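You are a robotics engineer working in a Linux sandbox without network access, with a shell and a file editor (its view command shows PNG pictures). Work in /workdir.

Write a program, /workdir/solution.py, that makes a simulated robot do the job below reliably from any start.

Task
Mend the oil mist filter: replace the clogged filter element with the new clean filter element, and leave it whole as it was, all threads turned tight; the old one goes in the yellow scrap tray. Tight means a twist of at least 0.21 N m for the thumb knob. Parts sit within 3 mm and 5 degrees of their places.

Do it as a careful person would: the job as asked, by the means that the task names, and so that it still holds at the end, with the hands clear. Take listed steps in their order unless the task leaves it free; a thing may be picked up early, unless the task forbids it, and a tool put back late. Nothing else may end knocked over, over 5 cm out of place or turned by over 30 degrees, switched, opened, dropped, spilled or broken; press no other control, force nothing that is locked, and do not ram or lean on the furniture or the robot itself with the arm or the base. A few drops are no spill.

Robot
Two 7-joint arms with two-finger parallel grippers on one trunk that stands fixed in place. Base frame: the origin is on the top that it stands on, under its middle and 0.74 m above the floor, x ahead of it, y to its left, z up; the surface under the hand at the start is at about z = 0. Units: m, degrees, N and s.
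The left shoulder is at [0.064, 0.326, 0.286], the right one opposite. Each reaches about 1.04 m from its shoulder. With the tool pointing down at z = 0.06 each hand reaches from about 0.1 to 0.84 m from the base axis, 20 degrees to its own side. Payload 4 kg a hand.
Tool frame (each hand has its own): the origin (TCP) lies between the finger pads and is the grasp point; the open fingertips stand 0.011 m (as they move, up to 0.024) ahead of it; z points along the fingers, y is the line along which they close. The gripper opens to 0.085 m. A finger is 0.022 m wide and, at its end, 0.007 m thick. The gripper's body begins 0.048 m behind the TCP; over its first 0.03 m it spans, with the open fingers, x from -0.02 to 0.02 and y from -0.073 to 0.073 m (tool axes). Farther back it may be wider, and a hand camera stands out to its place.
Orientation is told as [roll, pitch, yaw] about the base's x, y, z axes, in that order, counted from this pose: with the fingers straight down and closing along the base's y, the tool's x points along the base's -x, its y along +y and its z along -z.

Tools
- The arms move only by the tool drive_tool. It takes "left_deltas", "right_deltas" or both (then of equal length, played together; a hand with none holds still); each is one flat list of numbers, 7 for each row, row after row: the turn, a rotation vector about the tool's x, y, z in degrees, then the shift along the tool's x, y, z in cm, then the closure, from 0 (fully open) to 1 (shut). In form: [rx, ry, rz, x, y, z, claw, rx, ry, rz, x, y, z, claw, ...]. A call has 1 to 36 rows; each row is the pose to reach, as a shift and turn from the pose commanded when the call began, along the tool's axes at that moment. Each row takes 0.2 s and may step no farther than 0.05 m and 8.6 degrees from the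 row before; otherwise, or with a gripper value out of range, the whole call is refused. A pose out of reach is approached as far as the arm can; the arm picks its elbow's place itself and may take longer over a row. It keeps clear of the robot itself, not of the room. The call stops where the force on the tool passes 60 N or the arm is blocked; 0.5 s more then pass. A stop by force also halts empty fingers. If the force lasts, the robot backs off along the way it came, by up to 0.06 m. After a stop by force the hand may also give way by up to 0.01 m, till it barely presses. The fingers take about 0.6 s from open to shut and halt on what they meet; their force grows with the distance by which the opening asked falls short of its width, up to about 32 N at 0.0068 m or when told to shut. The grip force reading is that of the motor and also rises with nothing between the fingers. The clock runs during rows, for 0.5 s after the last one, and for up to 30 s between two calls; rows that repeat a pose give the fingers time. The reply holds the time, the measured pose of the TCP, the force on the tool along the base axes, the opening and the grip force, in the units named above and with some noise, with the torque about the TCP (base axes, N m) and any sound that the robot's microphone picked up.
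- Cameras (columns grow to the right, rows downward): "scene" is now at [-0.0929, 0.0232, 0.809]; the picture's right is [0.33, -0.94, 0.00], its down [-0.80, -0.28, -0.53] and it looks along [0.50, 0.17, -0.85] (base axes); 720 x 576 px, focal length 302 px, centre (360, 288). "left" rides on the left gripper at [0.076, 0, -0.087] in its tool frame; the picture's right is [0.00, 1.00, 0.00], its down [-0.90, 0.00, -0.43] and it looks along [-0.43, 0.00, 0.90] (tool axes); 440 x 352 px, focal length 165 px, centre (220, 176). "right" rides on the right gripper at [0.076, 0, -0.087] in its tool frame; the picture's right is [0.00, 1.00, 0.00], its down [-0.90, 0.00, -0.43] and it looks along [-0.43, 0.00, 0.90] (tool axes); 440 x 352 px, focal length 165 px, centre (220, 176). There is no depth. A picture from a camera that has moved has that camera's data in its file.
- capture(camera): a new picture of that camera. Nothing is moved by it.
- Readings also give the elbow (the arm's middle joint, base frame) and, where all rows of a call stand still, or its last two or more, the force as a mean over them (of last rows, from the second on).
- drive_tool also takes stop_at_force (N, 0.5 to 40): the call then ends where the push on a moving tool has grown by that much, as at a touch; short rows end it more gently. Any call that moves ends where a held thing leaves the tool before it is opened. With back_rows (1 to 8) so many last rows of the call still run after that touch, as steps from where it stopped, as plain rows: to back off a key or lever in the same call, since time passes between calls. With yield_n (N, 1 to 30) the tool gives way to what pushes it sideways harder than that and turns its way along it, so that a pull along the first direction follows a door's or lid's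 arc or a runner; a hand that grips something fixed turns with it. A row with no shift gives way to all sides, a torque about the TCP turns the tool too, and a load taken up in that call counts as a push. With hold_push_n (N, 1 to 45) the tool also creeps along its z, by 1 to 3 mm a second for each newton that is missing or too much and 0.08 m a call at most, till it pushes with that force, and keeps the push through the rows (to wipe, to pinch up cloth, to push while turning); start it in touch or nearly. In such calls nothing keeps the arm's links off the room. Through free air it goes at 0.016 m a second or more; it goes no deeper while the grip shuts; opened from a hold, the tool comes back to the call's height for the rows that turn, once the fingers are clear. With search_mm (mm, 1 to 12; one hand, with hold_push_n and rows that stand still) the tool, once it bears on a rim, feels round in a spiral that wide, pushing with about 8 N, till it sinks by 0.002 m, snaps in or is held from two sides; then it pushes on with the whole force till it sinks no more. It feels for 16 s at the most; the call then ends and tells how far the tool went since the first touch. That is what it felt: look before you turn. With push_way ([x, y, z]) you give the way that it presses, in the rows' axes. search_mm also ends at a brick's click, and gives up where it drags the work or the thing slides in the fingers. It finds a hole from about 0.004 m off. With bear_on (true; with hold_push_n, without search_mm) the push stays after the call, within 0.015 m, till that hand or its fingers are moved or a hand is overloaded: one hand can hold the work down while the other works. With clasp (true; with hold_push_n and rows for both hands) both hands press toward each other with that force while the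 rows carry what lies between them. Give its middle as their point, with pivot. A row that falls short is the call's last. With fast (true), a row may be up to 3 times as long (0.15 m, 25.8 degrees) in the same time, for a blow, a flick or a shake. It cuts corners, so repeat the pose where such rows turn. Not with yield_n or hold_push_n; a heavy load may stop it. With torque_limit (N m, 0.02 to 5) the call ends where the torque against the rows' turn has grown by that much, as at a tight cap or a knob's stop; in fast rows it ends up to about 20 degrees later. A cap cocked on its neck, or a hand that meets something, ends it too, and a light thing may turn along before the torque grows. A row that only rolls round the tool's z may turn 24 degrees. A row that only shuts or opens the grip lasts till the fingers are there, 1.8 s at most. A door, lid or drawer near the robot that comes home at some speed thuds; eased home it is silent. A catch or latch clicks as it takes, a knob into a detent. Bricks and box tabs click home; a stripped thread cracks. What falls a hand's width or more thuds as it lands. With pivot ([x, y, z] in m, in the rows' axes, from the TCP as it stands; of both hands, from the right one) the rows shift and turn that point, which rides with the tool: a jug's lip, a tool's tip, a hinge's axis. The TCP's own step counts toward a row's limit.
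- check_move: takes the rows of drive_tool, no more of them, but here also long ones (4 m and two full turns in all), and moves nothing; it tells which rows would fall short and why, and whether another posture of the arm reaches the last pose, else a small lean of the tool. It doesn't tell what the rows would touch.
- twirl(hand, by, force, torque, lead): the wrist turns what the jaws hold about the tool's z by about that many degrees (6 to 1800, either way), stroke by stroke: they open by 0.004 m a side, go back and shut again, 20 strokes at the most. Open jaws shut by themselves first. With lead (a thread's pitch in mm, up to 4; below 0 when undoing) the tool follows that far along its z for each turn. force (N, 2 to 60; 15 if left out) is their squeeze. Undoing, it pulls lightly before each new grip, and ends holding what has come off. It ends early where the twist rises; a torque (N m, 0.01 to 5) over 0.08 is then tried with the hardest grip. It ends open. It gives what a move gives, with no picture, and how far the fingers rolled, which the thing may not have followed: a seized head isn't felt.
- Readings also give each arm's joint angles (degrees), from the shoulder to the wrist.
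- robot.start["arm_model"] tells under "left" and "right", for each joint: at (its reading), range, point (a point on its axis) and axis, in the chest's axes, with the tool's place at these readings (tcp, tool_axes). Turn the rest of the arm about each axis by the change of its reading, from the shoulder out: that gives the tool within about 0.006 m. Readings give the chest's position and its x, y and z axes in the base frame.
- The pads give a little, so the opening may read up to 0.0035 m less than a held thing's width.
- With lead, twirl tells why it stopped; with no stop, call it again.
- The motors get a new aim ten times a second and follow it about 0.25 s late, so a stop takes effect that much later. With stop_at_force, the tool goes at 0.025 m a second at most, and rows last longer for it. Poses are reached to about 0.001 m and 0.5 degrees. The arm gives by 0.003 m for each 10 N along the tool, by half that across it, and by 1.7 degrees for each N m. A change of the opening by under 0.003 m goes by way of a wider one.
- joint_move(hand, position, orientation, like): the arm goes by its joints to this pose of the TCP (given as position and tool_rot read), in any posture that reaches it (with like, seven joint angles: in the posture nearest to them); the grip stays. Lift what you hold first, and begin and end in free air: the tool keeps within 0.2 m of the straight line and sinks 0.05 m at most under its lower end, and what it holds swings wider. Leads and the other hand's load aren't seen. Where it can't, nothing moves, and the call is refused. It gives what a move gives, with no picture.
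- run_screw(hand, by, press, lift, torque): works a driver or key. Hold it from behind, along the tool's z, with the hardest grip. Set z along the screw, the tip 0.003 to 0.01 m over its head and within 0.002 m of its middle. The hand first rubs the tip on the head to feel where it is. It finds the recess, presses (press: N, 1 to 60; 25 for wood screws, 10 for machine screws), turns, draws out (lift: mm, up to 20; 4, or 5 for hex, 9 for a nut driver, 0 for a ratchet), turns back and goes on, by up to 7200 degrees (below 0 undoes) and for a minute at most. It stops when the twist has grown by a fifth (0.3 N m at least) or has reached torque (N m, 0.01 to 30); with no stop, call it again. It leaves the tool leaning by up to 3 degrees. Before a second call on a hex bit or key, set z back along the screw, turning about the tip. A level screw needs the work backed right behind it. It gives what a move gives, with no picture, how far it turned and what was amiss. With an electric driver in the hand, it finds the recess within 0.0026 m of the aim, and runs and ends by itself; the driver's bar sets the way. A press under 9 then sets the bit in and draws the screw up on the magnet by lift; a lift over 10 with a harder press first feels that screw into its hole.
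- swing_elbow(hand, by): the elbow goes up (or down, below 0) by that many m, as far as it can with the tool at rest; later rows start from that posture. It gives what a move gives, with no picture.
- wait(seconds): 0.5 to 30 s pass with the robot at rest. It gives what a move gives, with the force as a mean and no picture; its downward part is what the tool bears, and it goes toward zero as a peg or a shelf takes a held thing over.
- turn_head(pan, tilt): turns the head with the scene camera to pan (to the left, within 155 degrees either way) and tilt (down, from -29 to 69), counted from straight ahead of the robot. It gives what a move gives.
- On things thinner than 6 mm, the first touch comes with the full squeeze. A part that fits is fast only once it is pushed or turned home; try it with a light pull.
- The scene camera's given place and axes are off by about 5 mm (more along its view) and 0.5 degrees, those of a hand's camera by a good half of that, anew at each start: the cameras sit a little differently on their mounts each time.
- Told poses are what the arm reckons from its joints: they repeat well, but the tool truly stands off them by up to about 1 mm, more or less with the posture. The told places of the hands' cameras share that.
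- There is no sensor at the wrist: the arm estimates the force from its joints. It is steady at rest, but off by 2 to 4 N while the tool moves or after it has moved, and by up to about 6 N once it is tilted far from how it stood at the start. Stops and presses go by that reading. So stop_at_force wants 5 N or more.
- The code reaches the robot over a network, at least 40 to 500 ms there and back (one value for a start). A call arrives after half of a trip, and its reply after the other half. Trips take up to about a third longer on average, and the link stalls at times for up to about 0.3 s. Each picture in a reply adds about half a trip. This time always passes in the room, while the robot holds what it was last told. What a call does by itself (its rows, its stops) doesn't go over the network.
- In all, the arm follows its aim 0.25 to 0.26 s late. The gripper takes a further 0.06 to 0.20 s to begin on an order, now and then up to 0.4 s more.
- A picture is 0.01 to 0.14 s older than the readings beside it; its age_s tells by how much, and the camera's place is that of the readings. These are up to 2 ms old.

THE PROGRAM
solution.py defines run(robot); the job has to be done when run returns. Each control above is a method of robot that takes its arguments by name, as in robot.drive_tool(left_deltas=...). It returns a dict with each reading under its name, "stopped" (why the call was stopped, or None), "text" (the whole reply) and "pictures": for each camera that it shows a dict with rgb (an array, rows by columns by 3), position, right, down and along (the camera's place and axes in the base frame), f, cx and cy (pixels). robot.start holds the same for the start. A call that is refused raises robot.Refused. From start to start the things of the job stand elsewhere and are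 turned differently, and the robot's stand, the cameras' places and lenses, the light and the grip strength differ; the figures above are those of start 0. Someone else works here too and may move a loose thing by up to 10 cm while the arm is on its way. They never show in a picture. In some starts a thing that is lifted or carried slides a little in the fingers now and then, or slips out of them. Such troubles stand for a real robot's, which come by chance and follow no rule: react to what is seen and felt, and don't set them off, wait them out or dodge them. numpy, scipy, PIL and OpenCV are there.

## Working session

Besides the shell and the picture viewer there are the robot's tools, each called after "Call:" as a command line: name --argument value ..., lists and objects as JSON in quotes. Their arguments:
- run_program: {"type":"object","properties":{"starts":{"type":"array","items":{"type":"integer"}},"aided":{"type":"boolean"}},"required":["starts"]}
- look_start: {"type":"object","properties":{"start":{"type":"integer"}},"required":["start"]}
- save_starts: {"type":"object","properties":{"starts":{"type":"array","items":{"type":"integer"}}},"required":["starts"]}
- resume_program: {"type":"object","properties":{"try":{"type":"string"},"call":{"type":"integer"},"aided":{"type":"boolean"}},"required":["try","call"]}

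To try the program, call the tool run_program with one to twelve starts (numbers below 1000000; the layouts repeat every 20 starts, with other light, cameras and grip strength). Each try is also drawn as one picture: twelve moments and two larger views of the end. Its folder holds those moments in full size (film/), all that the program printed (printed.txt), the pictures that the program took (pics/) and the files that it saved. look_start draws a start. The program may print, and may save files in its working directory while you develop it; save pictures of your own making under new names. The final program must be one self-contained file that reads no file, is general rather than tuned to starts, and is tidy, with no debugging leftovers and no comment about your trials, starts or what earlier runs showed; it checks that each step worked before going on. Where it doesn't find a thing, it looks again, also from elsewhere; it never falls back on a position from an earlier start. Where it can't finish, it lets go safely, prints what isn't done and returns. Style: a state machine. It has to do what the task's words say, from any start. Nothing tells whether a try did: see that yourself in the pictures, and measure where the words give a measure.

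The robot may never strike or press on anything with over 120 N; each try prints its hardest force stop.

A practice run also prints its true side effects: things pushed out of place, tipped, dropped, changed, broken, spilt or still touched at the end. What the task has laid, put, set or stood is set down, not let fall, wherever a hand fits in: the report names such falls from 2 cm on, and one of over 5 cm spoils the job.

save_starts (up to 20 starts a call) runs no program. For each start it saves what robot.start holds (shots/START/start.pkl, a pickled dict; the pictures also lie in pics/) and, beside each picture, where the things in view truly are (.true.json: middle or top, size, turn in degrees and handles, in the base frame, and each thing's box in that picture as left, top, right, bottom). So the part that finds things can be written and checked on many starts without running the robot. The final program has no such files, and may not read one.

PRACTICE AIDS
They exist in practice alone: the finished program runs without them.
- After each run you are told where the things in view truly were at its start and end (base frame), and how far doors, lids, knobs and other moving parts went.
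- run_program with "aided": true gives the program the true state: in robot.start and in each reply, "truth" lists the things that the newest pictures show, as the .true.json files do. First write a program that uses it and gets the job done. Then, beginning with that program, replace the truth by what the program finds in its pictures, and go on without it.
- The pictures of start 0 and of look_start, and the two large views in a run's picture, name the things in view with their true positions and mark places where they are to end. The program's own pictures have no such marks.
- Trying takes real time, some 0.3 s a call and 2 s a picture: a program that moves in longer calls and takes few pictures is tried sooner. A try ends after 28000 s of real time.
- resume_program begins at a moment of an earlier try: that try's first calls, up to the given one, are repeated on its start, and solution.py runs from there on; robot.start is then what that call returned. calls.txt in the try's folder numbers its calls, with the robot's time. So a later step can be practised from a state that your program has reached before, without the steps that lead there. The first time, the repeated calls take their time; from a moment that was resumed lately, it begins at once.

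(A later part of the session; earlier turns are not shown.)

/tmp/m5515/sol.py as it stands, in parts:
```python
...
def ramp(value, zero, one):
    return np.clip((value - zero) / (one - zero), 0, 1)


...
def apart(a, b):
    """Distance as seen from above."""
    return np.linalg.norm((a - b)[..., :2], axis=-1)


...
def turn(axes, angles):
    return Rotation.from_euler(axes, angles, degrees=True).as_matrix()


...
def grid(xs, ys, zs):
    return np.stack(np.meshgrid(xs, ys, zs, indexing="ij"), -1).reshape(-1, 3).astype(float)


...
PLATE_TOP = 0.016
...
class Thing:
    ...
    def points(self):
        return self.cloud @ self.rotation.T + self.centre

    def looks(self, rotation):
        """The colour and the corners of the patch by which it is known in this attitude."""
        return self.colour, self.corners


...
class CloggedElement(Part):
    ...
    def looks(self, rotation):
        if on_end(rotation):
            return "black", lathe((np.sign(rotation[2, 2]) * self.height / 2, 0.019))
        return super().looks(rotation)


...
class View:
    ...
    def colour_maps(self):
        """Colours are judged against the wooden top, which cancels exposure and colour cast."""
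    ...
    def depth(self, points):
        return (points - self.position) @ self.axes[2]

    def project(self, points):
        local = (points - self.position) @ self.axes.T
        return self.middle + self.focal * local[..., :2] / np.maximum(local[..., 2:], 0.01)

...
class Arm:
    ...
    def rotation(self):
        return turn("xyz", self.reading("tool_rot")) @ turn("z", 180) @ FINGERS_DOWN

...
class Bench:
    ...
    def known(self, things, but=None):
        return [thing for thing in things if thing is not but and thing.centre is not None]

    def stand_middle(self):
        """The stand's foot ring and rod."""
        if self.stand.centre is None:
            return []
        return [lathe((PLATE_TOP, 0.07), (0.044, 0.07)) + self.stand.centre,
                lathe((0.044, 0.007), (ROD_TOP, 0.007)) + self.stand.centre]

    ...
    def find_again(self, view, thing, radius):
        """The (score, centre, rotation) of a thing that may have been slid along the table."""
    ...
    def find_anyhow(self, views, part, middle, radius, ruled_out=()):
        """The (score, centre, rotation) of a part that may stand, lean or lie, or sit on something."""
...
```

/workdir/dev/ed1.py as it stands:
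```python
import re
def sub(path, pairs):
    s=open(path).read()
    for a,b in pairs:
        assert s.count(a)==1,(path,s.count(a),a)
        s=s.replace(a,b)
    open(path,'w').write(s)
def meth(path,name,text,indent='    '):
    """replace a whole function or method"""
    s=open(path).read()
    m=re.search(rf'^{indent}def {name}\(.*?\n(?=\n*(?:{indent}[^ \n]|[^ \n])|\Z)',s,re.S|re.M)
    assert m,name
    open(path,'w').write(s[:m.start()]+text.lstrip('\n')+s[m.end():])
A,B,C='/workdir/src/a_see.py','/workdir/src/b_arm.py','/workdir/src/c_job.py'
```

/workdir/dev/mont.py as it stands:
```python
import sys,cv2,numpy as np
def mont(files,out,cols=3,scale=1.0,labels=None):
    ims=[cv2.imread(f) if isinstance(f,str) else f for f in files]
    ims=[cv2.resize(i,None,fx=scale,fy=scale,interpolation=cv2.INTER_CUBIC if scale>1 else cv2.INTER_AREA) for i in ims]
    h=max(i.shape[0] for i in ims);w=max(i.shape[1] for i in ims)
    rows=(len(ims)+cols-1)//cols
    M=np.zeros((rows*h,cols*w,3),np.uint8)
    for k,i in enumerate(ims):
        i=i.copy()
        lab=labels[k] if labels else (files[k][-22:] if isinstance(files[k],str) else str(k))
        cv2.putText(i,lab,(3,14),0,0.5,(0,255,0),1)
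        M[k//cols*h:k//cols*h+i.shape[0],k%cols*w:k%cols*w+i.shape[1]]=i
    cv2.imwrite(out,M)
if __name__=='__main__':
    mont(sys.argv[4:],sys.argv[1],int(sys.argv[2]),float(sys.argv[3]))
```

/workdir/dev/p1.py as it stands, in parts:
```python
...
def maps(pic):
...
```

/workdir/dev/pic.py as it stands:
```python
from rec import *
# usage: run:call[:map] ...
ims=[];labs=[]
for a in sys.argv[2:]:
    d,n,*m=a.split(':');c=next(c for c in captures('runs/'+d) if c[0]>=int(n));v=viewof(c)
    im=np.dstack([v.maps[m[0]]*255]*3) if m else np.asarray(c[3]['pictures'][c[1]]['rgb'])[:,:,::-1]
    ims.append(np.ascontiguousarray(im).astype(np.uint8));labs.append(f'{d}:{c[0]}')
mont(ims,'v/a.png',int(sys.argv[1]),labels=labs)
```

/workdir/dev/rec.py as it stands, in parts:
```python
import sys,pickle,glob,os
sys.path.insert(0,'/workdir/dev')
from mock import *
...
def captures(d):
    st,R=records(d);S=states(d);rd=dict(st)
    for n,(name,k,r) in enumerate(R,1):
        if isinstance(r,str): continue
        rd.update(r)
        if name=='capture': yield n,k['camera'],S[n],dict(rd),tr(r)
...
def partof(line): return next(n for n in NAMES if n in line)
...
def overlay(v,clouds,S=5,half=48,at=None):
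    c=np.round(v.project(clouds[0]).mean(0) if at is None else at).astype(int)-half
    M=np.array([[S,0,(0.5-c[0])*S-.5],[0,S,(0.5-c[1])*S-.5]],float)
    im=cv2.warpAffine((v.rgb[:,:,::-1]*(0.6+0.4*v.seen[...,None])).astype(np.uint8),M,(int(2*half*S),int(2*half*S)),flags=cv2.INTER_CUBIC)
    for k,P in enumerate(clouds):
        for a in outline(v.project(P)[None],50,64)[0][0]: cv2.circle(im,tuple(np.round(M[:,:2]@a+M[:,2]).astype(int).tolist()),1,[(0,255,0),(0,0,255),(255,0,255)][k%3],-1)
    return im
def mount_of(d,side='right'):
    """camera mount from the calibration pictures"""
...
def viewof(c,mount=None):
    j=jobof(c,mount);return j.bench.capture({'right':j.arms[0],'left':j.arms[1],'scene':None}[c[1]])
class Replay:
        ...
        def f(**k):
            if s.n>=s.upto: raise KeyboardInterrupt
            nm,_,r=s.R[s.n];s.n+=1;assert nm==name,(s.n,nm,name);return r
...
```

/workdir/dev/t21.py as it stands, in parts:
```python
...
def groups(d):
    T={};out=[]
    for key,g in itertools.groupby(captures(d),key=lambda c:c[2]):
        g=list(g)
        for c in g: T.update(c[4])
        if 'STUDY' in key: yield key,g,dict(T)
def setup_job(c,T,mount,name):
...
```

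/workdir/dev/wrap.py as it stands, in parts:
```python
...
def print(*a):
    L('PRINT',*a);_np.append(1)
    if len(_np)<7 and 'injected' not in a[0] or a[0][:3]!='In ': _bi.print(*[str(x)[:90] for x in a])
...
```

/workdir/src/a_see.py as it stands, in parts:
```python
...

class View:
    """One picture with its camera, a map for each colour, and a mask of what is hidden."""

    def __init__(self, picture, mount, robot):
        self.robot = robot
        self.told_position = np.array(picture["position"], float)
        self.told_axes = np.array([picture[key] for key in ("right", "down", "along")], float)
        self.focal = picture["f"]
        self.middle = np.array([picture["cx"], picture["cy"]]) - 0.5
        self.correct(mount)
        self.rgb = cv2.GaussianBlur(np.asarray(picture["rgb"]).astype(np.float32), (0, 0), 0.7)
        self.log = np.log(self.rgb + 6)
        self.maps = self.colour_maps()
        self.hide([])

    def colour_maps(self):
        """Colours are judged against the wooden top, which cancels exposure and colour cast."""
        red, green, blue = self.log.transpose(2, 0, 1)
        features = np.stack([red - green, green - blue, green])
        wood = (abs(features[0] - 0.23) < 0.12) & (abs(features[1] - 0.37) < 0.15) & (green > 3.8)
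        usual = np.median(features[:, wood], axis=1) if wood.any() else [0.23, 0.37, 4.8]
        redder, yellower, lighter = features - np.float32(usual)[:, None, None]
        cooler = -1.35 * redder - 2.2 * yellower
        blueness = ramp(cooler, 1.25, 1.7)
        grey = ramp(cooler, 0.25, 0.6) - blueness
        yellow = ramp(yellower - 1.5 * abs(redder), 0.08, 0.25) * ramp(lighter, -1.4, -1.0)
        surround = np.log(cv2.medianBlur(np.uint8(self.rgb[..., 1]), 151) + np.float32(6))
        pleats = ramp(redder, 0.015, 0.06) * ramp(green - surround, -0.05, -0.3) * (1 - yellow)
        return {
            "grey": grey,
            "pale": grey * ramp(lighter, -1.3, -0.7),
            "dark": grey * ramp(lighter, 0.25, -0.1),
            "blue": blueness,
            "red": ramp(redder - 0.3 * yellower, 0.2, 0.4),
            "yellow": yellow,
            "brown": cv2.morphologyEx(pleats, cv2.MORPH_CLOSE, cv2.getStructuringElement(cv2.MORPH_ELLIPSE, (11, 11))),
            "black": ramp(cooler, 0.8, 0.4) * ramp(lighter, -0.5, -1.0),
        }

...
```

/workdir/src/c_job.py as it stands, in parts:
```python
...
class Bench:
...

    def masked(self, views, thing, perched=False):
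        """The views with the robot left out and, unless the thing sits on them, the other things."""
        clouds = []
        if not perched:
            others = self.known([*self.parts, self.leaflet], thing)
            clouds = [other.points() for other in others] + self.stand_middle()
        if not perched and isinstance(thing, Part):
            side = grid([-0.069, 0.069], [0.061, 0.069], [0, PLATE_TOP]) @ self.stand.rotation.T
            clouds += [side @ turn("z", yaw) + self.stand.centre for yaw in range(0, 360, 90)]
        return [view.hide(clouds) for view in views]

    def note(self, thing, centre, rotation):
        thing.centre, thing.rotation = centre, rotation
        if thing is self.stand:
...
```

Call:
run_program --starts '[23,25,29,35,38,20,34,26,21,22,24,27]' --aided true

```text
start 23: the program ran to its end; ended at 611 s after 339 calls; force stops 0; side effects: mf old element was dropped, not set down; picture: runs/013_start23/film.png
truly, at the start (base frame, m): filter stand middle [0.239, 0.078, 0.073], turned -30.0 degrees; clean filter element middle [0.256, 0.322, 0.028], turned 55.0 degrees; filter housing middle [0.239, 0.078, 0.078], turned -30.0 degrees; vent hood middle [0.239, 0.078, 0.131], turned -30.0 degrees; thumb knob middle [0.239, 0.078, 0.146], turned -30.0 degrees; scrap tray top [0.205, -0.149, 0.004], turned -99.0 degrees; filter leaflet middle [0.503, 0.195, 0.133], turned -83.0 degrees; yellow scrap tray middle [0.205, -0.149, 0.015], turned -99.0 degrees; spares board middle [0.231, 0.453, 0.008], turned -74.0 degrees
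truly, at the end (base frame, m): filter stand middle [0.239, 0.078, 0.073], turned -30.0 degrees; clean filter element middle [0.256, 0.322, 0.028], turned 55.0 degrees; seal disc middle [0.222, 0.239, 0.005], turned 0.0 degrees; filter housing middle [0.49, -0.15, 0.038], turned 155.0 degrees; charcoal disc middle [0.36, -0.151, 0.008], turned -66.0 degrees; vent hood middle [0.35, -0.042, 0.006], turned -51.0 degrees; thumb knob middle [0.331, 0.211, 0.01], turned -93.0 degrees; clogged filter element middle [0.229, -0.117, 0.025], turned 75.0 degrees; scrap tray top [0.219, -0.149, 0.004], turned -104.0 degrees; spares board middle [0.231, 0.453, 0.008], turned -74.0 degrees; yellow scrap tray middle [0.219, -0.149, 0.015], turned -104.0 degrees
In approach: no hand can get at the clogged filter element
Not done: put the clogged filter element in the scrap tray; fit the clean filter element o
339 calls 832 s: survey calibrate search study approach | approach unscrew lift set_down | S S agl recover study agl turn_up set_down | agl recover study S agl recover study search study search study search study search study search study search study search study approach give_up

start 25: the program ran to its end; ended at 717 s after 406 calls; force stops 0; side effects: mf old element was dropped, not set down; picture: runs/013_start25/film.png
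truly, at the start (base frame, m): filter stand middle [0.219, 0.067, 0.073], turned -64.0 degrees; clean filter element middle [0.325, 0.221, 0.028], turned -88.0 degrees; filter housing middle [0.219, 0.067, 0.078], turned -64.0 degrees; vent hood middle [0.219, 0.067, 0.131], turned -64.0 degrees; thumb knob middle [0.219, 0.067, 0.146], turned -64.0 degrees; scrap tray top [0.294, -0.164, 0.004], turned -104.0 degrees; filter leaflet middle [0.536, 0.126, 0.133], turned -86.0 degrees; yellow scrap tray middle [0.294, -0.164, 0.015], turned -104.0 degrees; spares board middle [0.305, 0.364, 0.008], turned -70.0 degrees
truly, at the end (base frame, m): filter stand middle [0.219, 0.067, 0.073], turned -64.0 degrees; clean filter element middle [0.325, 0.221, 0.028], turned -88.0 degrees; seal disc middle [0.143, 0.181, 0.005], turned -42.0 degrees; filter housing middle [0.372, 0.09, 0.038], turned -123.0 degrees; charcoal disc middle [0.441, -0.189, 0.008], turned -113.0 degrees; vent hood middle [0.222, 0.241, 0.006], turned -56.0 degrees; thumb knob middle [0.371, 0.02, 0.01], turned -119.0 degrees; clogged filter element middle [0.329, -0.163, 0.024], turned 70.0 degrees; scrap tray top [0.313, -0.144, 0.004], turned -114.0 degrees; yellow scrap tray middle [0.313, -0.144, 0.015], turned -114.0 degrees; spares board middle [0.305, 0.364, 0.008], turned -70.0 degrees; filter leaflet middle [0.536, 0.126, 0.133], turned -86.0 degrees
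In study: this was tried too often
Not done: put the clogged filter element in the scrap tray; fit the clean filter element o
406 calls 991 s: survey calibrate search study approach | approach unscrew lift set_down | S S agl recover study agl turn_up set_down set_down | agl recover study S agl recover study search study search study search study search study search study search study search study search study search study search study search study search give_up

start 29: the program ran to its end; ended at 1309 s after 578 calls; force stops 0; side effects: none; picture: runs/013_start29/film.png
truly, at the start (base frame, m): filter stand middle [0.206, 0.034, 0.073], turned -69.0 degrees; clean filter element middle [0.15, 0.24, 0.028], turned -142.0 degrees; filter housing middle [0.206, 0.034, 0.078], turned -69.0 degrees; vent hood middle [0.206, 0.034, 0.131], turned -69.0 degrees; thumb knob middle [0.206, 0.034, 0.146], turned -69.0 degrees; scrap tray top [0.213, -0.165, 0.004], turned -90.0 degrees; filter leaflet middle [0.521, 0.077, 0.133], turned -90.0 degrees; spares board middle [0.274, 0.393, 0.008], turned -117.0 degrees; yellow scrap tray middle [0.213, -0.165, 0.015], turned -90.0 degrees
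truly, at the end (base frame, m): filter stand middle [0.206, 0.034, 0.073], turned -69.0 degrees; filter housing middle [0.206, 0.034, 0.078], turned -167.0 degrees; charcoal disc middle [0.207, 0.034, 0.124], turned -120.0 degrees; vent hood middle [0.206, 0.034, 0.131], turned -150.0 degrees; thumb knob middle [0.25, 0.013, 0.028], turned -42.0 degrees; clogged filter element middle [0.234, -0.143, 0.032], turned -90.0 degrees; scrap tray top [0.213, -0.165, 0.004], turned -90.0 degrees; yellow scrap tray middle [0.213, -0.165, 0.015], turned -90.0 degrees; spares board middle [0.274, 0.393, 0.008], turned -117.0 degrees; filter leaflet middle [0.522, 0.077, 0.133], turned -90.0 degrees
In set_down: a part left the fingers
In study: this was tried too often
Not done: fit the thumb knob on the filter; put the clogged filter element in the scrap tr
578 calls 1641 s: survey calibrate search study approach | approach unscrew lift set_down | S S agl set_down recover study approach | S S M M agl recover study search study agl turn_up set_down M agl recover study search study M agl recover study agl turn_up set_down M approach study agl recover study search study search study search study search study search study search study search study search study search study search study search give_up

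start 35: the program ran to its end; ended at 1033 s after 473 calls; force stops 0; side effects: none; picture: runs/013_start35/film.png
truly, at the start (base frame, m): filter stand middle [0.333, 0.059, 0.073], turned -6.0 degrees; clean filter element middle [0.239, 0.196, 0.028], turned 157.0 degrees; filter housing middle [0.333, 0.059, 0.078], turned -6.0 degrees; charcoal disc middle [0.333, 0.059, 0.124], turned -6.0 degrees; vent hood middle [0.333, 0.059, 0.131], turned -6.0 degrees; thumb knob middle [0.333, 0.059, 0.146], turned -6.0 degrees; scrap tray top [0.367, -0.19, 0.004], turned -101.0 degrees; yellow scrap tray middle [0.367, -0.19, 0.015], turned -101.0 degrees; filter leaflet middle [0.597, 0.115, 0.133], turned -91.0 degrees; spares board middle [0.318, 0.381, 0.008], turned -128.0 degrees
truly, at the end (base frame, m): filter stand middle [0.333, 0.059, 0.073], turned -6.0 degrees; filter housing middle [0.333, 0.059, 0.078], turned -7.0 degrees; charcoal disc middle [0.334, 0.059, 0.124], turned -6.0 degrees; vent hood middle [0.333, 0.059, 0.131], turned -2.0 degrees; thumb knob middle [0.333, 0.059, 0.146], turned -47.0 degrees; clogged filter element middle [0.369, -0.198, 0.032], turned -42.0 degrees; scrap tray top [0.367, -0.19, 0.004], turned -101.0 degrees; yellow scrap tray middle [0.367, -0.19, 0.015], turned -101.0 degrees; spares board middle [0.318, 0.381, 0.008], turned -128.0 degrees
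The filter is whole and tight, with the clean element in it and the old one in the tray.
473 calls 1527 s: survey calibrate search study approach | approach unscrew lift turn_up set_down | agl turn_up set_down | S S S S M M M M agl turn_up set_down M agl mount set_down agl turn_up set_down agl mount tighten check_seat | approach | finish

start 38: the program ran to its end; ended at 762 s after 365 calls; force stops 0; side effects: none; picture: runs/013_start38/film.png
truly, at the start (base frame, m): filter stand middle [0.36, 0.225, 0.073], turned -52.0 degrees; clean filter element middle [0.388, 0.391, 0.043], turned -115.0 degrees; filter housing middle [0.36, 0.225, 0.078], turned -52.0 degrees; charcoal disc middle [0.36, 0.225, 0.124], turned -52.0 degrees; vent hood middle [0.36, 0.225, 0.131], turned -52.0 degrees; thumb knob middle [0.36, 0.225, 0.146], turned -52.0 degrees; scrap tray top [0.309, -0.087, 0.004], turned -101.0 degrees; yellow scrap tray middle [0.309, -0.087, 0.015], turned -101.0 degrees; filter leaflet middle [0.589, 0.177, 0.133], turned -93.0 degrees; spares board middle [0.365, 0.429, 0.008], turned -71.0 degrees
truly, at the end (base frame, m): filter stand middle [0.36, 0.225, 0.073], turned -52.0 degrees; clean filter element middle [0.361, 0.225, 0.074], turned -172.0 degrees; filter housing middle [0.361, 0.224, 0.078], turned -53.0 degrees; charcoal disc middle [0.361, 0.225, 0.124], turned -51.0 degrees; vent hood middle [0.361, 0.225, 0.131], turned -53.0 degrees; thumb knob middle [0.36, 0.225, 0.146], turned -145.0 degrees; clogged filter element middle [0.307, -0.09, 0.032], turned -69.0 degrees; scrap tray top [0.309, -0.087, 0.004], turned -101.0 degrees; yellow scrap tray middle [0.309, -0.087, 0.015], turned -101.0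 degrees; spares board middle [0.365, 0.429, 0.008], turned -71.0 degrees
probe [(0.4, 0.2), (1.1, 0.09), (1.9, 0.38)]
The filter is whole and tight, with the clean element in it and the old one in the tray.
365 calls 1168 s: survey calibrate search study S approach unscrew lift set_down | S S S S S M M M M M agl mount tighten check_seat | approach | finish

start 20: the program ran to its end; ended at 1023 s after 538 calls; force stops 0; side effects: none; picture: runs/013_start20/film.png
truly, at the start (base frame, m): filter stand middle [0.258, 0.086, 0.073], turned -46.0 degrees; clean filter element middle [0.408, 0.378, 0.028], turned -168.0 degrees; filter housing middle [0.258, 0.086, 0.078], turned -46.0 degrees; vent hood middle [0.258, 0.086, 0.131], turned -46.0 degrees; thumb knob middle [0.258, 0.086, 0.146], turned -46.0 degrees; scrap tray top [0.361, -0.146, 0.004], turned -103.0 degrees; yellow scrap tray middle [0.361, -0.146, 0.015], turned -103.0 degrees; filter leaflet middle [0.594, 0.138, 0.133], turned -96.0 degrees; spares board middle [0.309, 0.406, 0.008], turned -56.0 degrees
truly, at the end (base frame, m): filter stand middle [0.258, 0.086, 0.073], turned -46.0 degrees; filter housing middle [0.258, 0.087, 0.078], turned 32.0 degrees; vent hood middle [0.257, 0.086, 0.131], turned 92.0 degrees; thumb knob middle [0.258, 0.086, 0.146], turned -118.0 degrees; clogged filter element middle [0.359, -0.144, 0.032], turned -78.0 degrees; scrap tray top [0.361, -0.146, 0.004], turned -103.0 degrees; yellow scrap tray middle [0.361, -0.146, 0.015], turned -103.0 degrees; spares board middle [0.309, 0.406, 0.008], turned -56.0 degrees
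The filter is whole and tight, with the clean element in it and the old one in the tray.
538 calls 1452 s: survey calibrate search study S approach unscrew lift set_down | agl recover study approach | agl recover study search study approach | agl recover study search study approach agl turn_up set_down | agl recover study S S M M agl turn_up set_down M M agl turn_up set_down M agl mount tighten check_seat | approach | finish

start 34: the program ran to its end; ended at 761 s after 404 calls; force stops 0; side effects: none; picture: runs/013_start34/film.png
truly, at the start (base frame, m): filter stand middle [0.221, 0.312, 0.073], turned -153.0 degrees; clean filter element middle [0.243, 0.559, 0.043], turned 55.0 degrees; filter housing middle [0.221, 0.312, 0.078], turned -153.0 degrees; charcoal disc middle [0.221, 0.312, 0.124], turned -153.0 degrees; vent hood middle [0.221, 0.312, 0.131], turned -153.0 degrees; thumb knob middle [0.221, 0.312, 0.146], turned -153.0 degrees; scrap tray top [0.272, -0.025, 0.004], turned -80.0 degrees; yellow scrap tray middle [0.272, -0.025, 0.015], turned -80.0 degrees; filter leaflet middle [0.499, 0.257, 0.133], turned -81.0 degrees; spares board middle [0.275, 0.535, 0.008], turned -85.0 degrees
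truly, at the end (base frame, m): filter stand middle [0.221, 0.312, 0.073], turned -153.0 degrees; clean filter element middle [0.222, 0.313, 0.074], turned -3.0 degrees; filter housing middle [0.222, 0.312, 0.078], turned -158.0 degrees; vent hood middle [0.221, 0.312, 0.131], turned -158.0 degrees; thumb knob middle [0.221, 0.312, 0.146], turned 171.0 degrees; clogged filter element middle [0.275, -0.025, 0.032], turned -173.0 degrees; scrap tray top [0.272, -0.025, 0.004], turned -80.0 degrees; spares board middle [0.275, 0.535, 0.008], turned -85.0 degrees; yellow scrap tray middle [0.272, -0.025, 0.015], turned -80.0 degrees
The filter is whole and tight, with the clean element in it and the old one in the tray.
404 calls 1215 s: survey calibrate search study approach study S approach unscrew lift set_down | S S S S S M M M M M agl mount tighten check_seat | approach | finish

start 26: the program ran to its end; ended at 711 s after 351 calls; force stops 0; side effects: none; picture: runs/013_start26/film.png
truly, at the start (base frame, m): filter stand middle [0.343, 0.25, 0.073], turned -95.0 degrees; clean filter element middle [0.332, 0.448, 0.028], turned 12.0 degrees; filter housing middle [0.343, 0.25, 0.078], turned -95.0 degrees; charcoal disc middle [0.343, 0.25, 0.124], turned -95.0 degrees; vent hood middle [0.343, 0.25, 0.131], turned -95.0 degrees; thumb knob middle [0.343, 0.25, 0.146], turned -95.0 degrees; scrap tray top [0.372, -0.064, 0.004], turned -121.0 degrees; yellow scrap tray middle [0.372, -0.064, 0.015], turned -121.0 degrees; spares board middle [0.308, 0.56, 0.008], turned -83.0 degrees; filter leaflet middle [0.586, 0.305, 0.133], turned -93.0 degrees
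truly, at the end (base frame, m): filter stand middle [0.342, 0.251, 0.073], turned -95.0 degrees; clean filter element middle [0.342, 0.251, 0.074], turned -55.0 degrees; filter housing middle [0.342, 0.251, 0.078], turned -95.0 degrees; charcoal disc middle [0.342, 0.251, 0.124], turned -96.0 degrees; vent hood middle [0.342, 0.251, 0.131], turned -94.0 degrees; thumb knob middle [0.342, 0.251, 0.146], turned -169.0 degrees; clogged filter element middle [0.372, -0.061, 0.032], turned -119.0 degrees; scrap tray top [0.372, -0.064, 0.004], turned -121.0 degrees; spares board middle [0.308, 0.56, 0.008], turned -83.0 degrees; yellow scrap tray middle [0.372, -0.064, 0.015], turned -121.0 degrees
The filter is whole and tight, with the clean element in it and the old one in the tray.
351 calls 1104 s: survey calibrate search study S approach unscrew lift set_down | S S S S S M M M M M agl mount tighten check_seat | approach | finish

start 21: the program ran to its end; ended at 819 s after 368 calls; force stops 0; side effects: none; picture: runs/013_start21/film.png
truly, at the start (base frame, m): filter stand middle [0.246, 0.137, 0.073], turned -144.0 degrees; clean filter element middle [0.376, 0.346, 0.02], turned -107.0 degrees; filter housing middle [0.246, 0.137, 0.078], turned -144.0 degrees; vent hood middle [0.246, 0.137, 0.131], turned -144.0 degrees; thumb knob middle [0.246, 0.137, 0.146], turned -144.0 degrees; scrap tray top [0.322, -0.096, 0.004], turned -117.0 degrees; yellow scrap tray middle [0.322, -0.096, 0.015], turned -117.0 degrees; filter leaflet middle [0.569, 0.182, 0.133], turned -92.0 degrees; spares board middle [0.277, 0.402, 0.008], turned -102.0 degrees
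truly, at the end (base frame, m): filter stand middle [0.246, 0.137, 0.073], turned -144.0 degrees; clean filter element middle [0.246, 0.138, 0.074], turned 72.0 degrees; filter housing middle [0.247, 0.137, 0.078], turned -144.0 degrees; vent hood middle [0.247, 0.137, 0.131], turned -145.0 degrees; thumb knob middle [0.246, 0.137, 0.146], turned 141.0 degrees; clogged filter element middle [0.331, -0.095, 0.032], turned -172.0 degrees; scrap tray top [0.322, -0.096, 0.004], turned -117.0 degrees; yellow scrap tray middle [0.322, -0.096, 0.015], turned -117.0 degrees; spares board middle [0.277, 0.402, 0.008], turned -102.0 degrees
In turn_up: a part left the fingers
The filter is whole and tight, with the clean element in it and the old one in the tray.
368 calls 1245 s: survey calibrate search study agl turn_up recover study approach | approach unscrew lift set_down | S S S S S M M M M M agl mount tighten check_seat | approach | finish

start 22: the program ran to its end; ended at 825 s after 350 calls; force stops 0; side effects: none; picture: runs/013_start22/film.png
truly, at the start (base frame, m): filter stand middle [0.194, 0.116, 0.073], turned -62.0 degrees; clean filter element middle [0.299, 0.448, 0.043], turned -43.0 degrees; filter housing middle [0.194, 0.116, 0.078], turned -62.0 degrees; vent hood middle [0.194, 0.116, 0.131], turned -62.0 degrees; thumb knob middle [0.194, 0.116, 0.146], turned -62.0 degrees; scrap tray top [0.342, -0.137, 0.004], turned -101.0 degrees; filter leaflet middle [0.582, 0.078, 0.133], turned -90.0 degrees; yellow scrap tray middle [0.342, -0.137, 0.015], turned -101.0 degrees; spares board middle [0.339, 0.399, 0.008], turned -102.0 degrees
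truly, at the end (base frame, m): filter stand middle [0.194, 0.116, 0.073], turned -62.0 degrees; clean filter element middle [0.195, 0.116, 0.074], turned -101.0 degrees; filter housing middle [0.194, 0.116, 0.078], turned -62.0 degrees; vent hood middle [0.194, 0.117, 0.131], turned -63.0 degrees; thumb knob middle [0.194, 0.116, 0.146], turned -149.0 degrees; clogged filter element middle [0.333, -0.143, 0.032], turned -100.0 degrees; scrap tray top [0.342, -0.137, 0.004], turned -101.0 degrees; yellow scrap tray middle [0.342, -0.137, 0.015], turned -101.0 degrees; spares board middle [0.339, 0.399, 0.008], turned -102.0 degrees; filter leaflet middle [0.582, 0.078, 0.133], turned -90.0 degrees
probe [(0.4, 0.41)]
The filter is whole and tight, with the clean element in it and the old one in the tray.
350 calls 1293 s: survey calibrate search study S approach unscrew lift set_down | S S S S S M M M M M agl mount tighten check_seat | approach | finish

start 24: the program ran to its end; ended at 980 s after 517 calls; force stops 0; side effects: none; picture: runs/013_start24/film.png
truly, at the start (base frame, m): filter stand middle [0.306, 0.116, 0.073], turned -87.0 degrees; clean filter element middle [0.214, 0.401, 0.028], turned -70.0 degrees; filter housing middle [0.306, 0.116, 0.078], turned -87.0 degrees; charcoal disc middle [0.306, 0.116, 0.124], turned -87.0 degrees; vent hood middle [0.306, 0.116, 0.131], turned -87.0 degrees; thumb knob middle [0.306, 0.116, 0.146], turned -87.0 degrees; scrap tray top [0.361, -0.086, 0.004], turned -114.0 degrees; yellow scrap tray middle [0.361, -0.086, 0.015], turned -114.0 degrees; filter leaflet middle [0.599, 0.212, 0.133], turned -93.0 degrees; spares board middle [0.302, 0.478, 0.008], turned -94.0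 degrees
truly, at the end (base frame, m): filter stand middle [0.306, 0.116, 0.073], turned -87.0 degrees; clean filter element middle [0.307, 0.116, 0.074], turned -117.0 degrees; seal disc middle [0.307, 0.116, 0.107], turned -117.0 degrees; filter housing middle [0.307, 0.116, 0.078], turned -172.0 degrees; vent hood middle [0.307, 0.116, 0.131], turned -109.0 degrees; thumb knob middle [0.306, 0.116, 0.146], turned -157.0 degrees; clogged filter element middle [0.361, -0.084, 0.032], turned -110.0 degrees; scrap tray top [0.361, -0.086, 0.004], turned -114.0 degrees; spares board middle [0.302, 0.478, 0.008], turned -94.0 degrees; yellow scrap tray middle [0.361, -0.086, 0.015], turned -114.0 degrees
The filter is whole and tight, with the clean element in it and the old one in the tray.
517 calls 1423 s: survey calibrate search study S approach unscrew lift set_down | agl recover study S agl recover study search study approach | agl recover study agl turn_up set_down | agl recover study S S M M agl turn_up set_down approach study M M M agl mount tighten check_seat | approach | finish

start 27: the program ran to its end; ended at 817 s after 358 calls; force stops 0; side effects: none; picture: runs/013_start27/film.png
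truly, at the start (base frame, m): filter stand middle [0.238, 0.161, 0.073], turned -82.0 degrees; clean filter element middle [0.271, 0.387, 0.043], turned 150.0 degrees; filter housing middle [0.238, 0.161, 0.078], turned -82.0 degrees; charcoal disc middle [0.238, 0.161, 0.124], turned -82.0 degrees; vent hood middle [0.238, 0.161, 0.131], turned -82.0 degrees; thumb knob middle [0.238, 0.161, 0.146], turned -82.0 degrees; scrap tray top [0.289, -0.177, 0.004], turned -52.0 degrees; filter leaflet middle [0.543, 0.117, 0.133], turned -84.0 degrees; yellow scrap tray middle [0.289, -0.177, 0.015], turned -52.0 degrees; spares board middle [0.301, 0.357, 0.008], turned -79.0 degrees
truly, at the end (base frame, m): filter stand middle [0.238, 0.161, 0.073], turned -82.0 degrees; clean filter element middle [0.238, 0.161, 0.074], turned 121.0 degrees; filter housing middle [0.239, 0.162, 0.078], turned -82.0 degrees; charcoal disc middle [0.239, 0.161, 0.124], turned -88.0 degrees; vent hood middle [0.239, 0.161, 0.131], turned -82.0 degrees; thumb knob middle [0.238, 0.161, 0.146], turned -150.0 degrees; clogged filter element middle [0.285, -0.172, 0.032], turned -117.0 degrees; scrap tray top [0.289, -0.177, 0.004], turned -52.0 degrees; yellow scrap tray middle [0.289, -0.177, 0.015], turned -52.0 degrees; spares board middle [0.301, 0.357, 0.008], turned -79.0 degrees; filter leaflet middle [0.543, 0.117, 0.133], turned -84.0 degrees
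The filter is whole and tight, with the clean element in it and the old one in the tray.
358 calls 1229 s: survey calibrate search study S approach unscrew lift set_down | S S S S S M M M M M agl mount tighten check_seat | approach | finish
```

```bash
cd /workdir; for s in 23 25 29; do echo "--- $s"; n=$(grep -n FAULT runs/013_start$s/log.txt | tail -1 | cut -d: -f1); tail -n +$n runs/013_start$s/log.txt | grep -E "^(==|PRINT|FAULT)|capture" | sed -E 's/ stand \[.*//; s/  +/ /g' | awk '{k=$0; sub(/^[0-9]+ /,"",k)} k!=p{print} {p=k}' | grep -v "capture \(scene\|left\)" | cut -c1-130 | head -9; done
```

```text
--- 23
FAULT ('drop', 'clogged', 'TRAY', 'tray', (0, 0.045), 0.2, 20)
PRINT In lift: injected drop
== RECOVER clogged filter element TRAY [0.2399 0.08 0.074 ] [0. 0. 1.]
== STUDY clogged filter element TRAY [ 0.17 -0.1264 0.028 ] [0. 0. 1.]
== SEARCH clogged filter element TRAY [ 0.17 -0.1264 0.028 ] [0. 0. 1.]
== STUDY clogged filter element TRAY [ 0.1732 -0.0933 0.0503] [ 0.4553 -0.1188 0.8824]
272 capture right true [0.229, -0.117, 0.025] [0.0, 0.05] tilt 90 yaw 75.0
== SEARCH clogged filter element TRAY [ 0.1732 -0.0933 0.0503] [ 0.4553 -0.1188 0.8824]
== STUDY clogged filter element TRAY [ 0.2294 -0.1143 0.0319] [-0.7813 0.2825 0.5566]
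--- 25
FAULT ('drop', 'clogged', 'TRAY', 'tray', (0, 0.045), 0.2, 20)
PRINT In lift: injected drop
== RECOVER clogged filter element TRAY [0.2189 0.0669 0.074 ] [0. 0. 1.]
== STUDY clogged filter element TRAY [ 0.2777 -0.1111 0.028 ] [0. 0. 1.]
240 capture right true [0.329, -0.163, 0.024] [-0.001, 0.05] tilt 90 yaw 70.0
== SEARCH clogged filter element TRAY [ 0.2777 -0.1111 0.028 ] [0. 0. 1.]
== STUDY clogged filter element TRAY [ 0.2618 -0.1308 0.0503] [ 0.183 -0.0186 0.9829]
249 capture right true [0.329, -0.163, 0.024] [-0.001, 0.05] tilt 90 yaw 70.0
== SEARCH clogged filter element TRAY [ 0.2618 -0.1308 0.0503] [ 0.183 -0.0186 0.9829]
--- 29
FAULT ('drop', 'knob', 'ROD', 'stand', (0, -0.04), 0.19, 10)
PRINT In lift: injected drop
== RECOVER thumb knob ROD [0.1977 0.197 0.0095] [0. 0. 1.]
== STUDY thumb knob ROD [0.2424 0.0193 0.0095] [0. 0. 1.]
485 capture right true [0.25, 0.013, 0.028] [0.018, 0.037] tilt 180 yaw -42.0
== SEARCH thumb knob ROD [0.2424 0.0193 0.0095] [0. 0. 1.]
493 capture right true [0.25, 0.013, 0.028] [0.018, 0.037] tilt 180 yaw -42.0
== STUDY thumb knob ROD [ 0.5431 -0.5325 0.0343] [-0.1985 -0.8126 0.548 ]
496 capture right
```

```bash
cd /workdir; grep -n "capture right" runs/013_start23/log.txt | awk -F: '{split($2,a," "); if (a[1]>255 && a[1]<290) printf "%s ",a[1]}'; echo; python -W ignore dev/pic.py 3 013_start23:262 013_start23:262:brown 013_start23:262:yellow 013_start25:240 013_start25:240:brown 013_start25:244 013_start29:485 013_start29:485:dark 013_start29:489
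```

```text
272 275 277 282 284 286 
```

View /workdir/v/a.png

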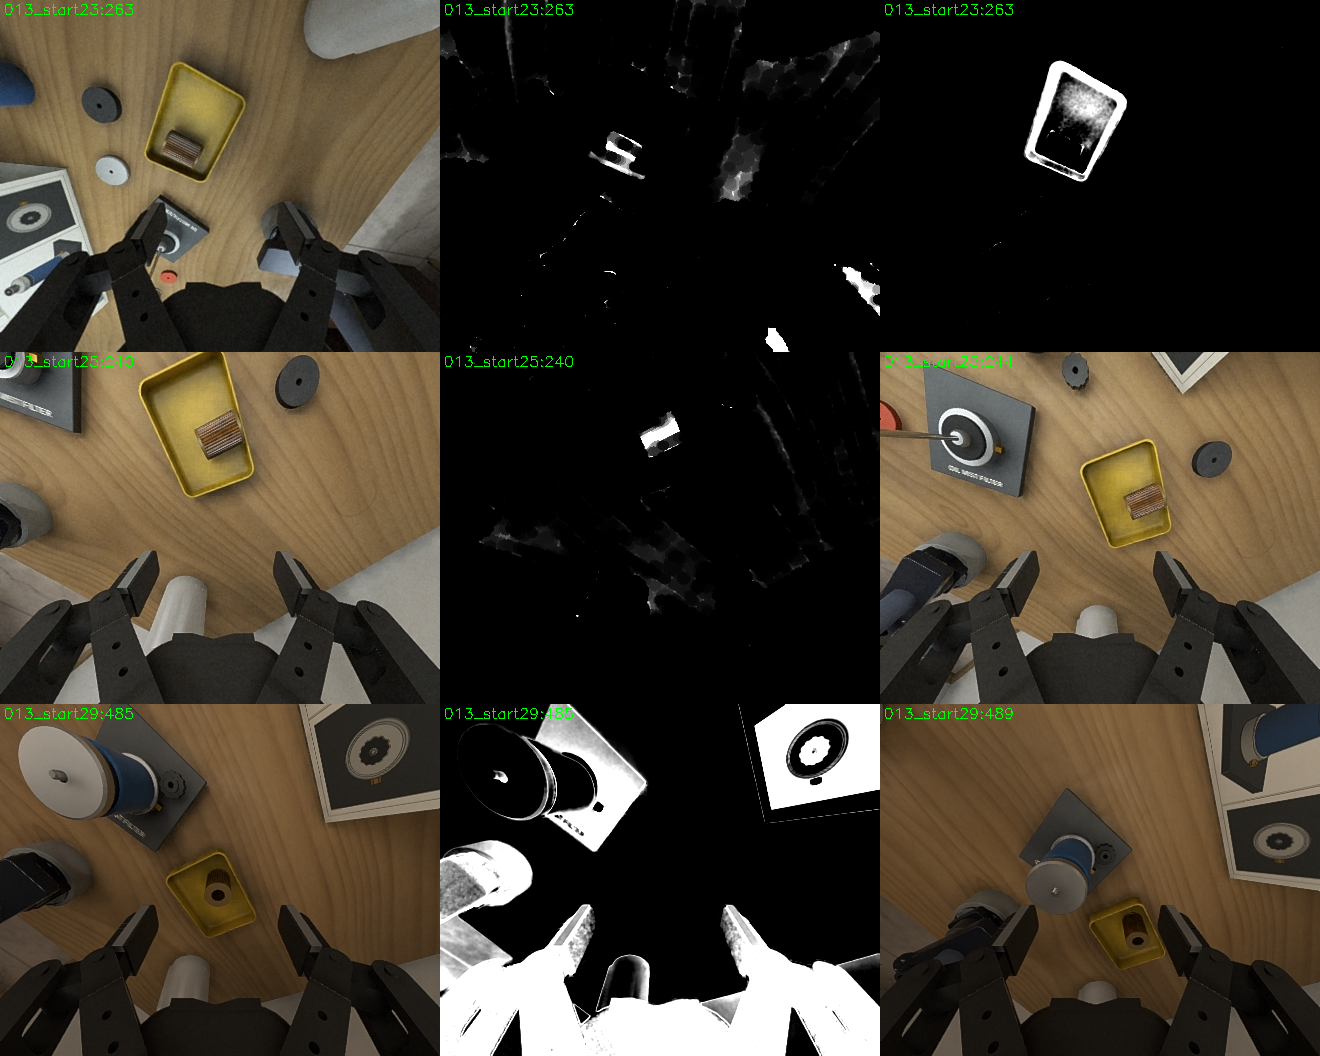

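```bash
cd /workdir; cat > dev/t22.py <<'E'
from rec import *
def crop(a,c,h=44,S=3,gain=1):
    a=np.clip(a*gain,0,255).astype(np.uint8)
    if a.ndim==2: a=np.dstack([a]*3)
    else: a=a[:,:,::-1]
    return cv2.resize(cv2.getRectSubPix(np.ascontiguousarray(a),(2*h,2*h),tuple(map(float,np.round(c)-.5))),None,fx=S,fy=S,interpolation=cv2.INTER_CUBIC)
def disc(n): return cv2.getStructuringElement(cv2.MORPH_ELLIPSE,(n,n))
if __name__=='__main__':
  ims=[];labs=[]
  for d,ns,P in (('013_start23',(263,275),[.229,-.117,.025]),('013_start25',(240,244),[.329,-.163,.024]),('013_start29',(485,489),[.25,.013,.028])):
    for c in captures('runs/'+d):
        if c[0] in ns:
            v=viewof(c);at=v.project(np.array(P));g=v.log[...,1]
            raw=np.log(np.float32(c[3]['pictures'][c[1]]['rgb'])+6)
            hat=cv2.morphologyEx(g,cv2.MORPH_BLACKHAT,disc(9))
            lb=cv2.GaussianBlur(v.log,(0,0),1.5);r=lb[...,0]-lb[...,1];y=lb[...,1]-lb[...,2];f=r-.4*y;w=v.maps['grey']<.1;f=f-np.median(f[w])
            rib=cv2.morphologyEx(cv2.morphologyEx(raw[...,2],cv2.MORPH_CLOSE,disc(7))-cv2.morphologyEx(raw[...,2],cv2.MORPH_OPEN,disc(7)),cv2.MORPH_OPEN,disc(11))
            ims+=[crop(np.float32(c[3]['pictures'][c[1]]['rgb']),at,gain=3 if '29' in d else 1),crop(v.maps['brown']*255,at),crop(f*2000,at),crop(rib*255,at),crop(hat*800,at)];labs+=[str(c[0]),'brown','red','rib','hat']
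  mont(ims,'v/a.png',5,labels=labs)
E
python -W ignore dev/t22.py
```

```text
(no output)
```

View /workdir/v/a.png

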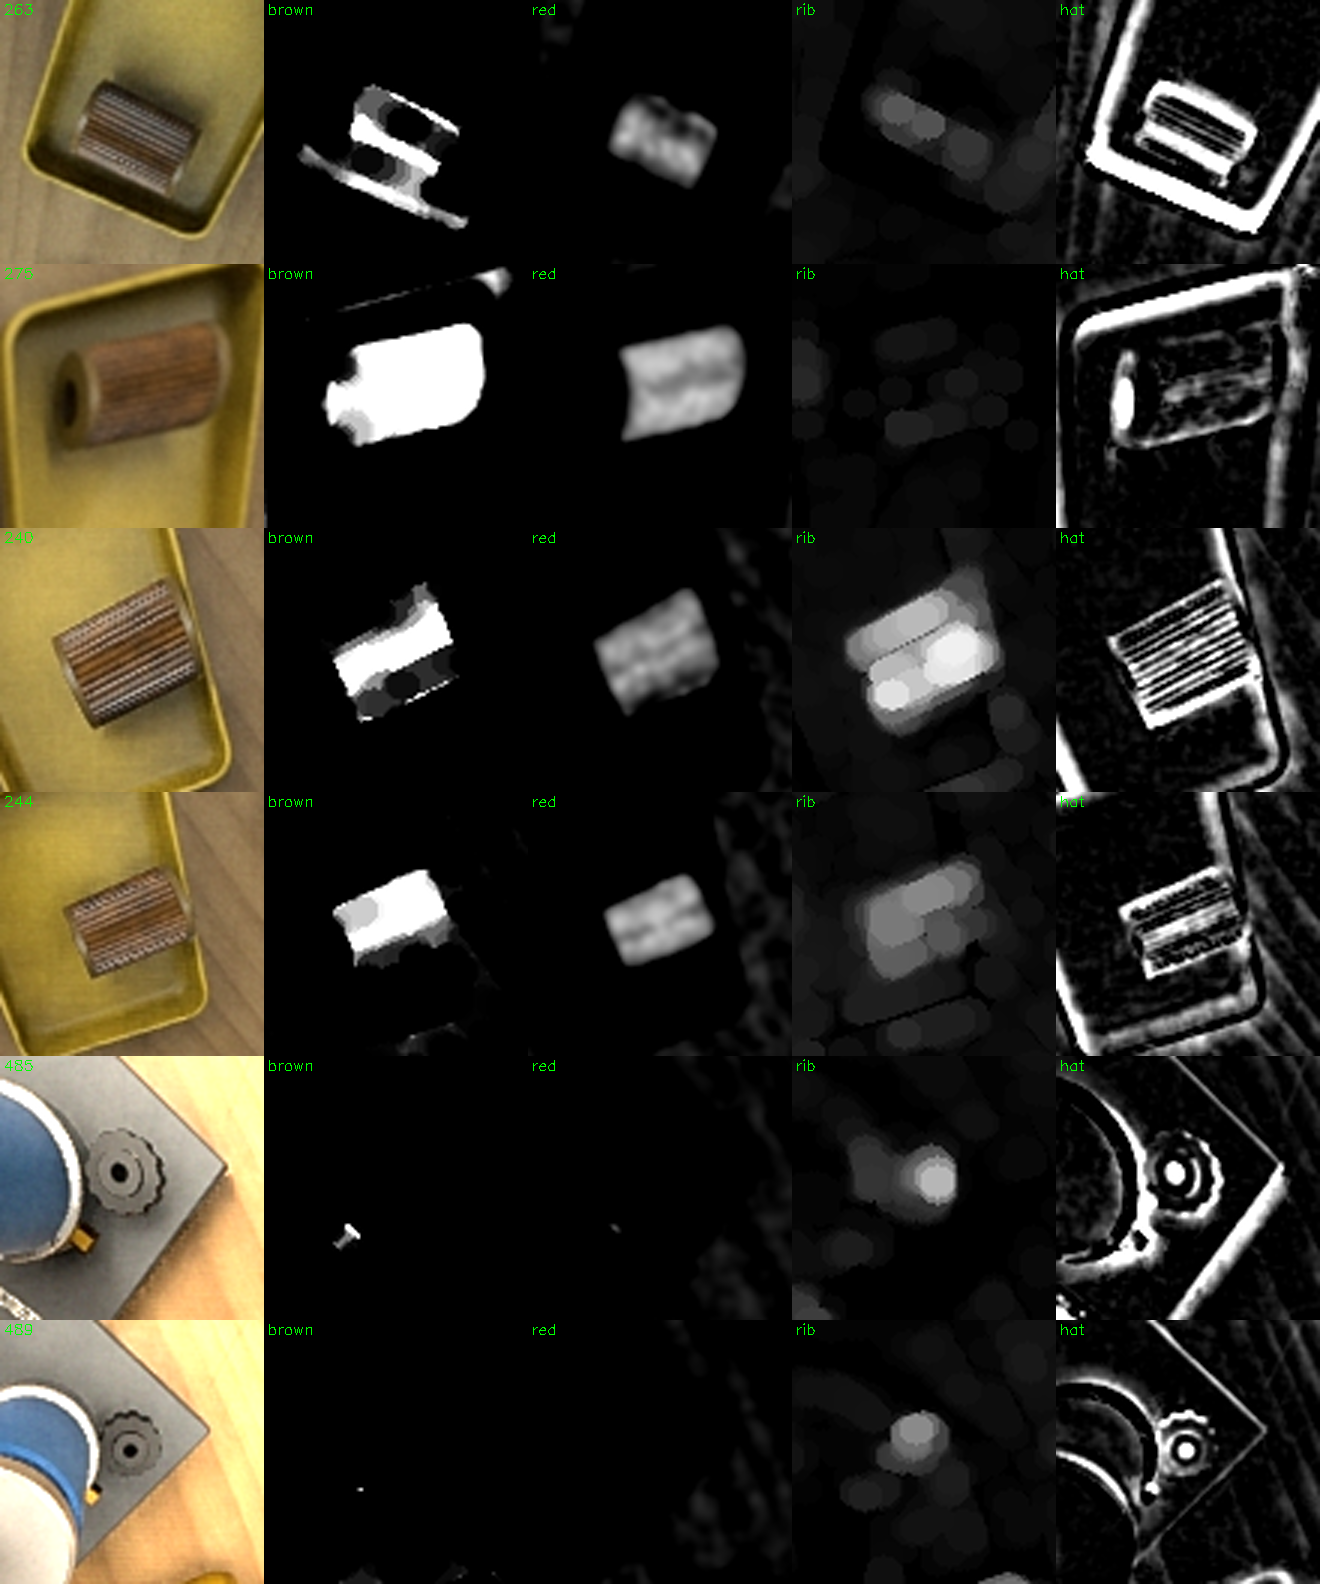

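```bash
cd /workdir; cat > /tmp/e.py <<'E'
import sys;sys.path.insert(0,'/workdir/dev')
from ed1 import *
sub(A,[('''        surround = np.log(cv2.medianBlur(np.uint8(self.rgb[..., 1]), 151) + np.float32(6))
        pleats = ramp(redder, 0.015, 0.06) * ramp(green - surround, -0.05, -0.3) * (1 - yellow)
''','''        redness = ramp(redder - 0.3 * yellower, 0.2, 0.4)
        rusty = cv2.GaussianBlur(redder - 0.4 * yellower, (0, 0), 1.5)
'''),
('''        yellow = ramp(yellower - 1.5 * abs(redder), 0.08, 0.25) * ramp(lighter, -1.4, -1.0)
''',''),
('''            "red": ramp(redder - 0.3 * yellower, 0.2, 0.4),
            "yellow": yellow,
            "brown": cv2.morphologyEx(pleats, cv2.MORPH_CLOSE, cv2.getStructuringElement(cv2.MORPH_ELLIPSE, (11, 11))),
''','''            "red": redness,
            "yellow": ramp(yellower - 1.5 * abs(redder), 0.08, 0.25) * ramp(lighter, -1.4, -1.0),
            "brown": ramp(rusty, 0.015, 0.045) * (1 - cv2.dilate(redness, disc(7))),
'''),
('''        self.maps = self.colour_maps()
''','''        self.on_wood = self.colour_maps()
'''),
('''class View:
''','''def disc(width):
    return cv2.getStructuringElement(cv2.MORPH_ELLIPSE, (width, width))


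class View:
''')])
meth(A,'hide','''
    def covered(self, clouds):
        """The pixels that these convex bodies cover."""
        mask = np.zeros(self.rgb.shape[:2], np.uint8)
        for cloud in clouds:
            ahead = cloud[self.depth(cloud) > 0.02]
            if len(ahead) > 2:
                cv2.fillConvexPoly(mask, cv2.convexHull(np.int32(np.round(self.project(ahead)))), 1)
        return mask > 0

    def hide(self, clouds, plates=()):
        """Leave out the robot and these bodies; on grey plates, count only what stands out from them."""
        hidden, plate = self.covered(self.robot + clouds), self.covered(plates)
        self.seen, self.maps = np.float32(~hidden), dict(self.on_wood)
        bare = plate & ~hidden & (self.maps["grey"] > 0.5)
        if bare.any():
            shade = cv2.morphologyEx(self.log[..., 1], cv2.MORPH_OPEN, disc(11))
            shade -= np.median(shade[bare])
            for colour, limits in (("dark", (-0.05, -0.3)), ("pale", (0.1, 0.35))):
                self.maps[colour] = np.where(plate, self.maps["grey"] * ramp(shade, *limits), self.maps[colour])
        return self
''')
meth(C,'masked','''
    def masked(self, views, thing, perched=False):
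        """The views with the robot left out and, unless the thing sits on them, the other things."""
        clouds, plates = [], []
        if not perched:
            others = self.known([*self.parts, self.leaflet], thing)
            clouds = [other.points() for other in others] + self.stand_middle()
        if not perched and isinstance(thing, Part):
            side = grid([-0.069, 0.069], [0.061, 0.069], [0, PLATE_TOP]) @ self.stand.rotation.T
            clouds += [side @ turn("z", yaw) + self.stand.centre for yaw in range(0, 360, 90)]
            plates = [self.stand.points()]
        return [view.hide(clouds, plates) for view in views]
''')
E
python /tmp/e.py; cat > dev/t23.py <<'E'
from t21 import *
# usage: run:firstcall ...
ims=[];labs=[]
for a in sys.argv[1:]:
    d,n=a.split(':');d='runs/'+d;G=list(groups(d));key,g,T=next(x for x in G if x[1][0][0]>=int(n));name=partof(key)
    later=[c[4][name] for c in captures(d) if c[0]>=g[0][0] and name in c[4]];T[name]=later[0]
    tc=np.array(T[name]['centre']);at=np.array(key.split('[')[1].split(']')[0].split(),float);m=mount_of(d)
    j,p=setup_job(g[0],T,m,name);V=[viewof((*c[:4],T),m) for c in g]
    s,ce,ro=j.bench.find_anyhow(V,p,at,.13);p.centre,p.rotation=ce,ro
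    print(a,name,round(float(s),2),(ce-tc)*1000,ro[:,2],T[name]['tilt'],[round(float(j.bench.find_again(v,p,.12)[0]),2) for v in V],[round(1000*apart(j.bench.find_again(v,p,.12)[1],tc)) for v in V])
    for v in j.bench.masked(V,p):
        ims.append(overlay(v,[p.points()],S=2,half=55,at=v.project(tc)));v.rgb=np.dstack([v.maps[p.looks(ro)[0]]*200+55]*3);ims.append(overlay(v,[p.points()],S=2,half=55,at=v.project(tc)));labs+=[a,'']
mont(ims,'v/a.png',6,labels=labs)
E
export OMP_NUM_THREADS=1; python -W ignore dev/t23.py 013_start23:255 013_start23:272 013_start25:240 013_start29:485 012_start18:205 012_start3:90
```

```text
013_start23:255 clogged filter element 0.37 [ 30.6  22.6 -14.2] [0. 0. 1.] 90 [0.74, 0.35, 0.64] [38, 52, 41]
013_start23:272 clogged filter element 0.31 [  2.7   1.7 -10.7] [-1.   0.2  0. ] 90 [0.28, 0.49, 0.41] [3, 3, 4]
013_start25:240 clogged filter element 0.29 [-3.6 -1.1 -5.4] [-0.9  0.3  0. ] 90 [0.26, 0.27, 0.4] [4, 3, 7]
013_start29:485 thumb knob 0.38 [-0.4  1.2 -6.5] [0. 0. 1.] 180 [0.49, 0.15, 0.62] [1, 73, 1]
012_start18:205 clean filter element 0.64 [-0.6 -1.3 -0.8] [ 0.7 -0.4  0.5] 123 [0.72, 0.74, 0.52] [2, 1, 2]
012_start3:90 thumb knob 0.62 [ 0.3  0.1 -2.5] [ 1.  -0.2  0. ] 90 [0.69, 0.54, 0.64] [1, 0, 0]
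```

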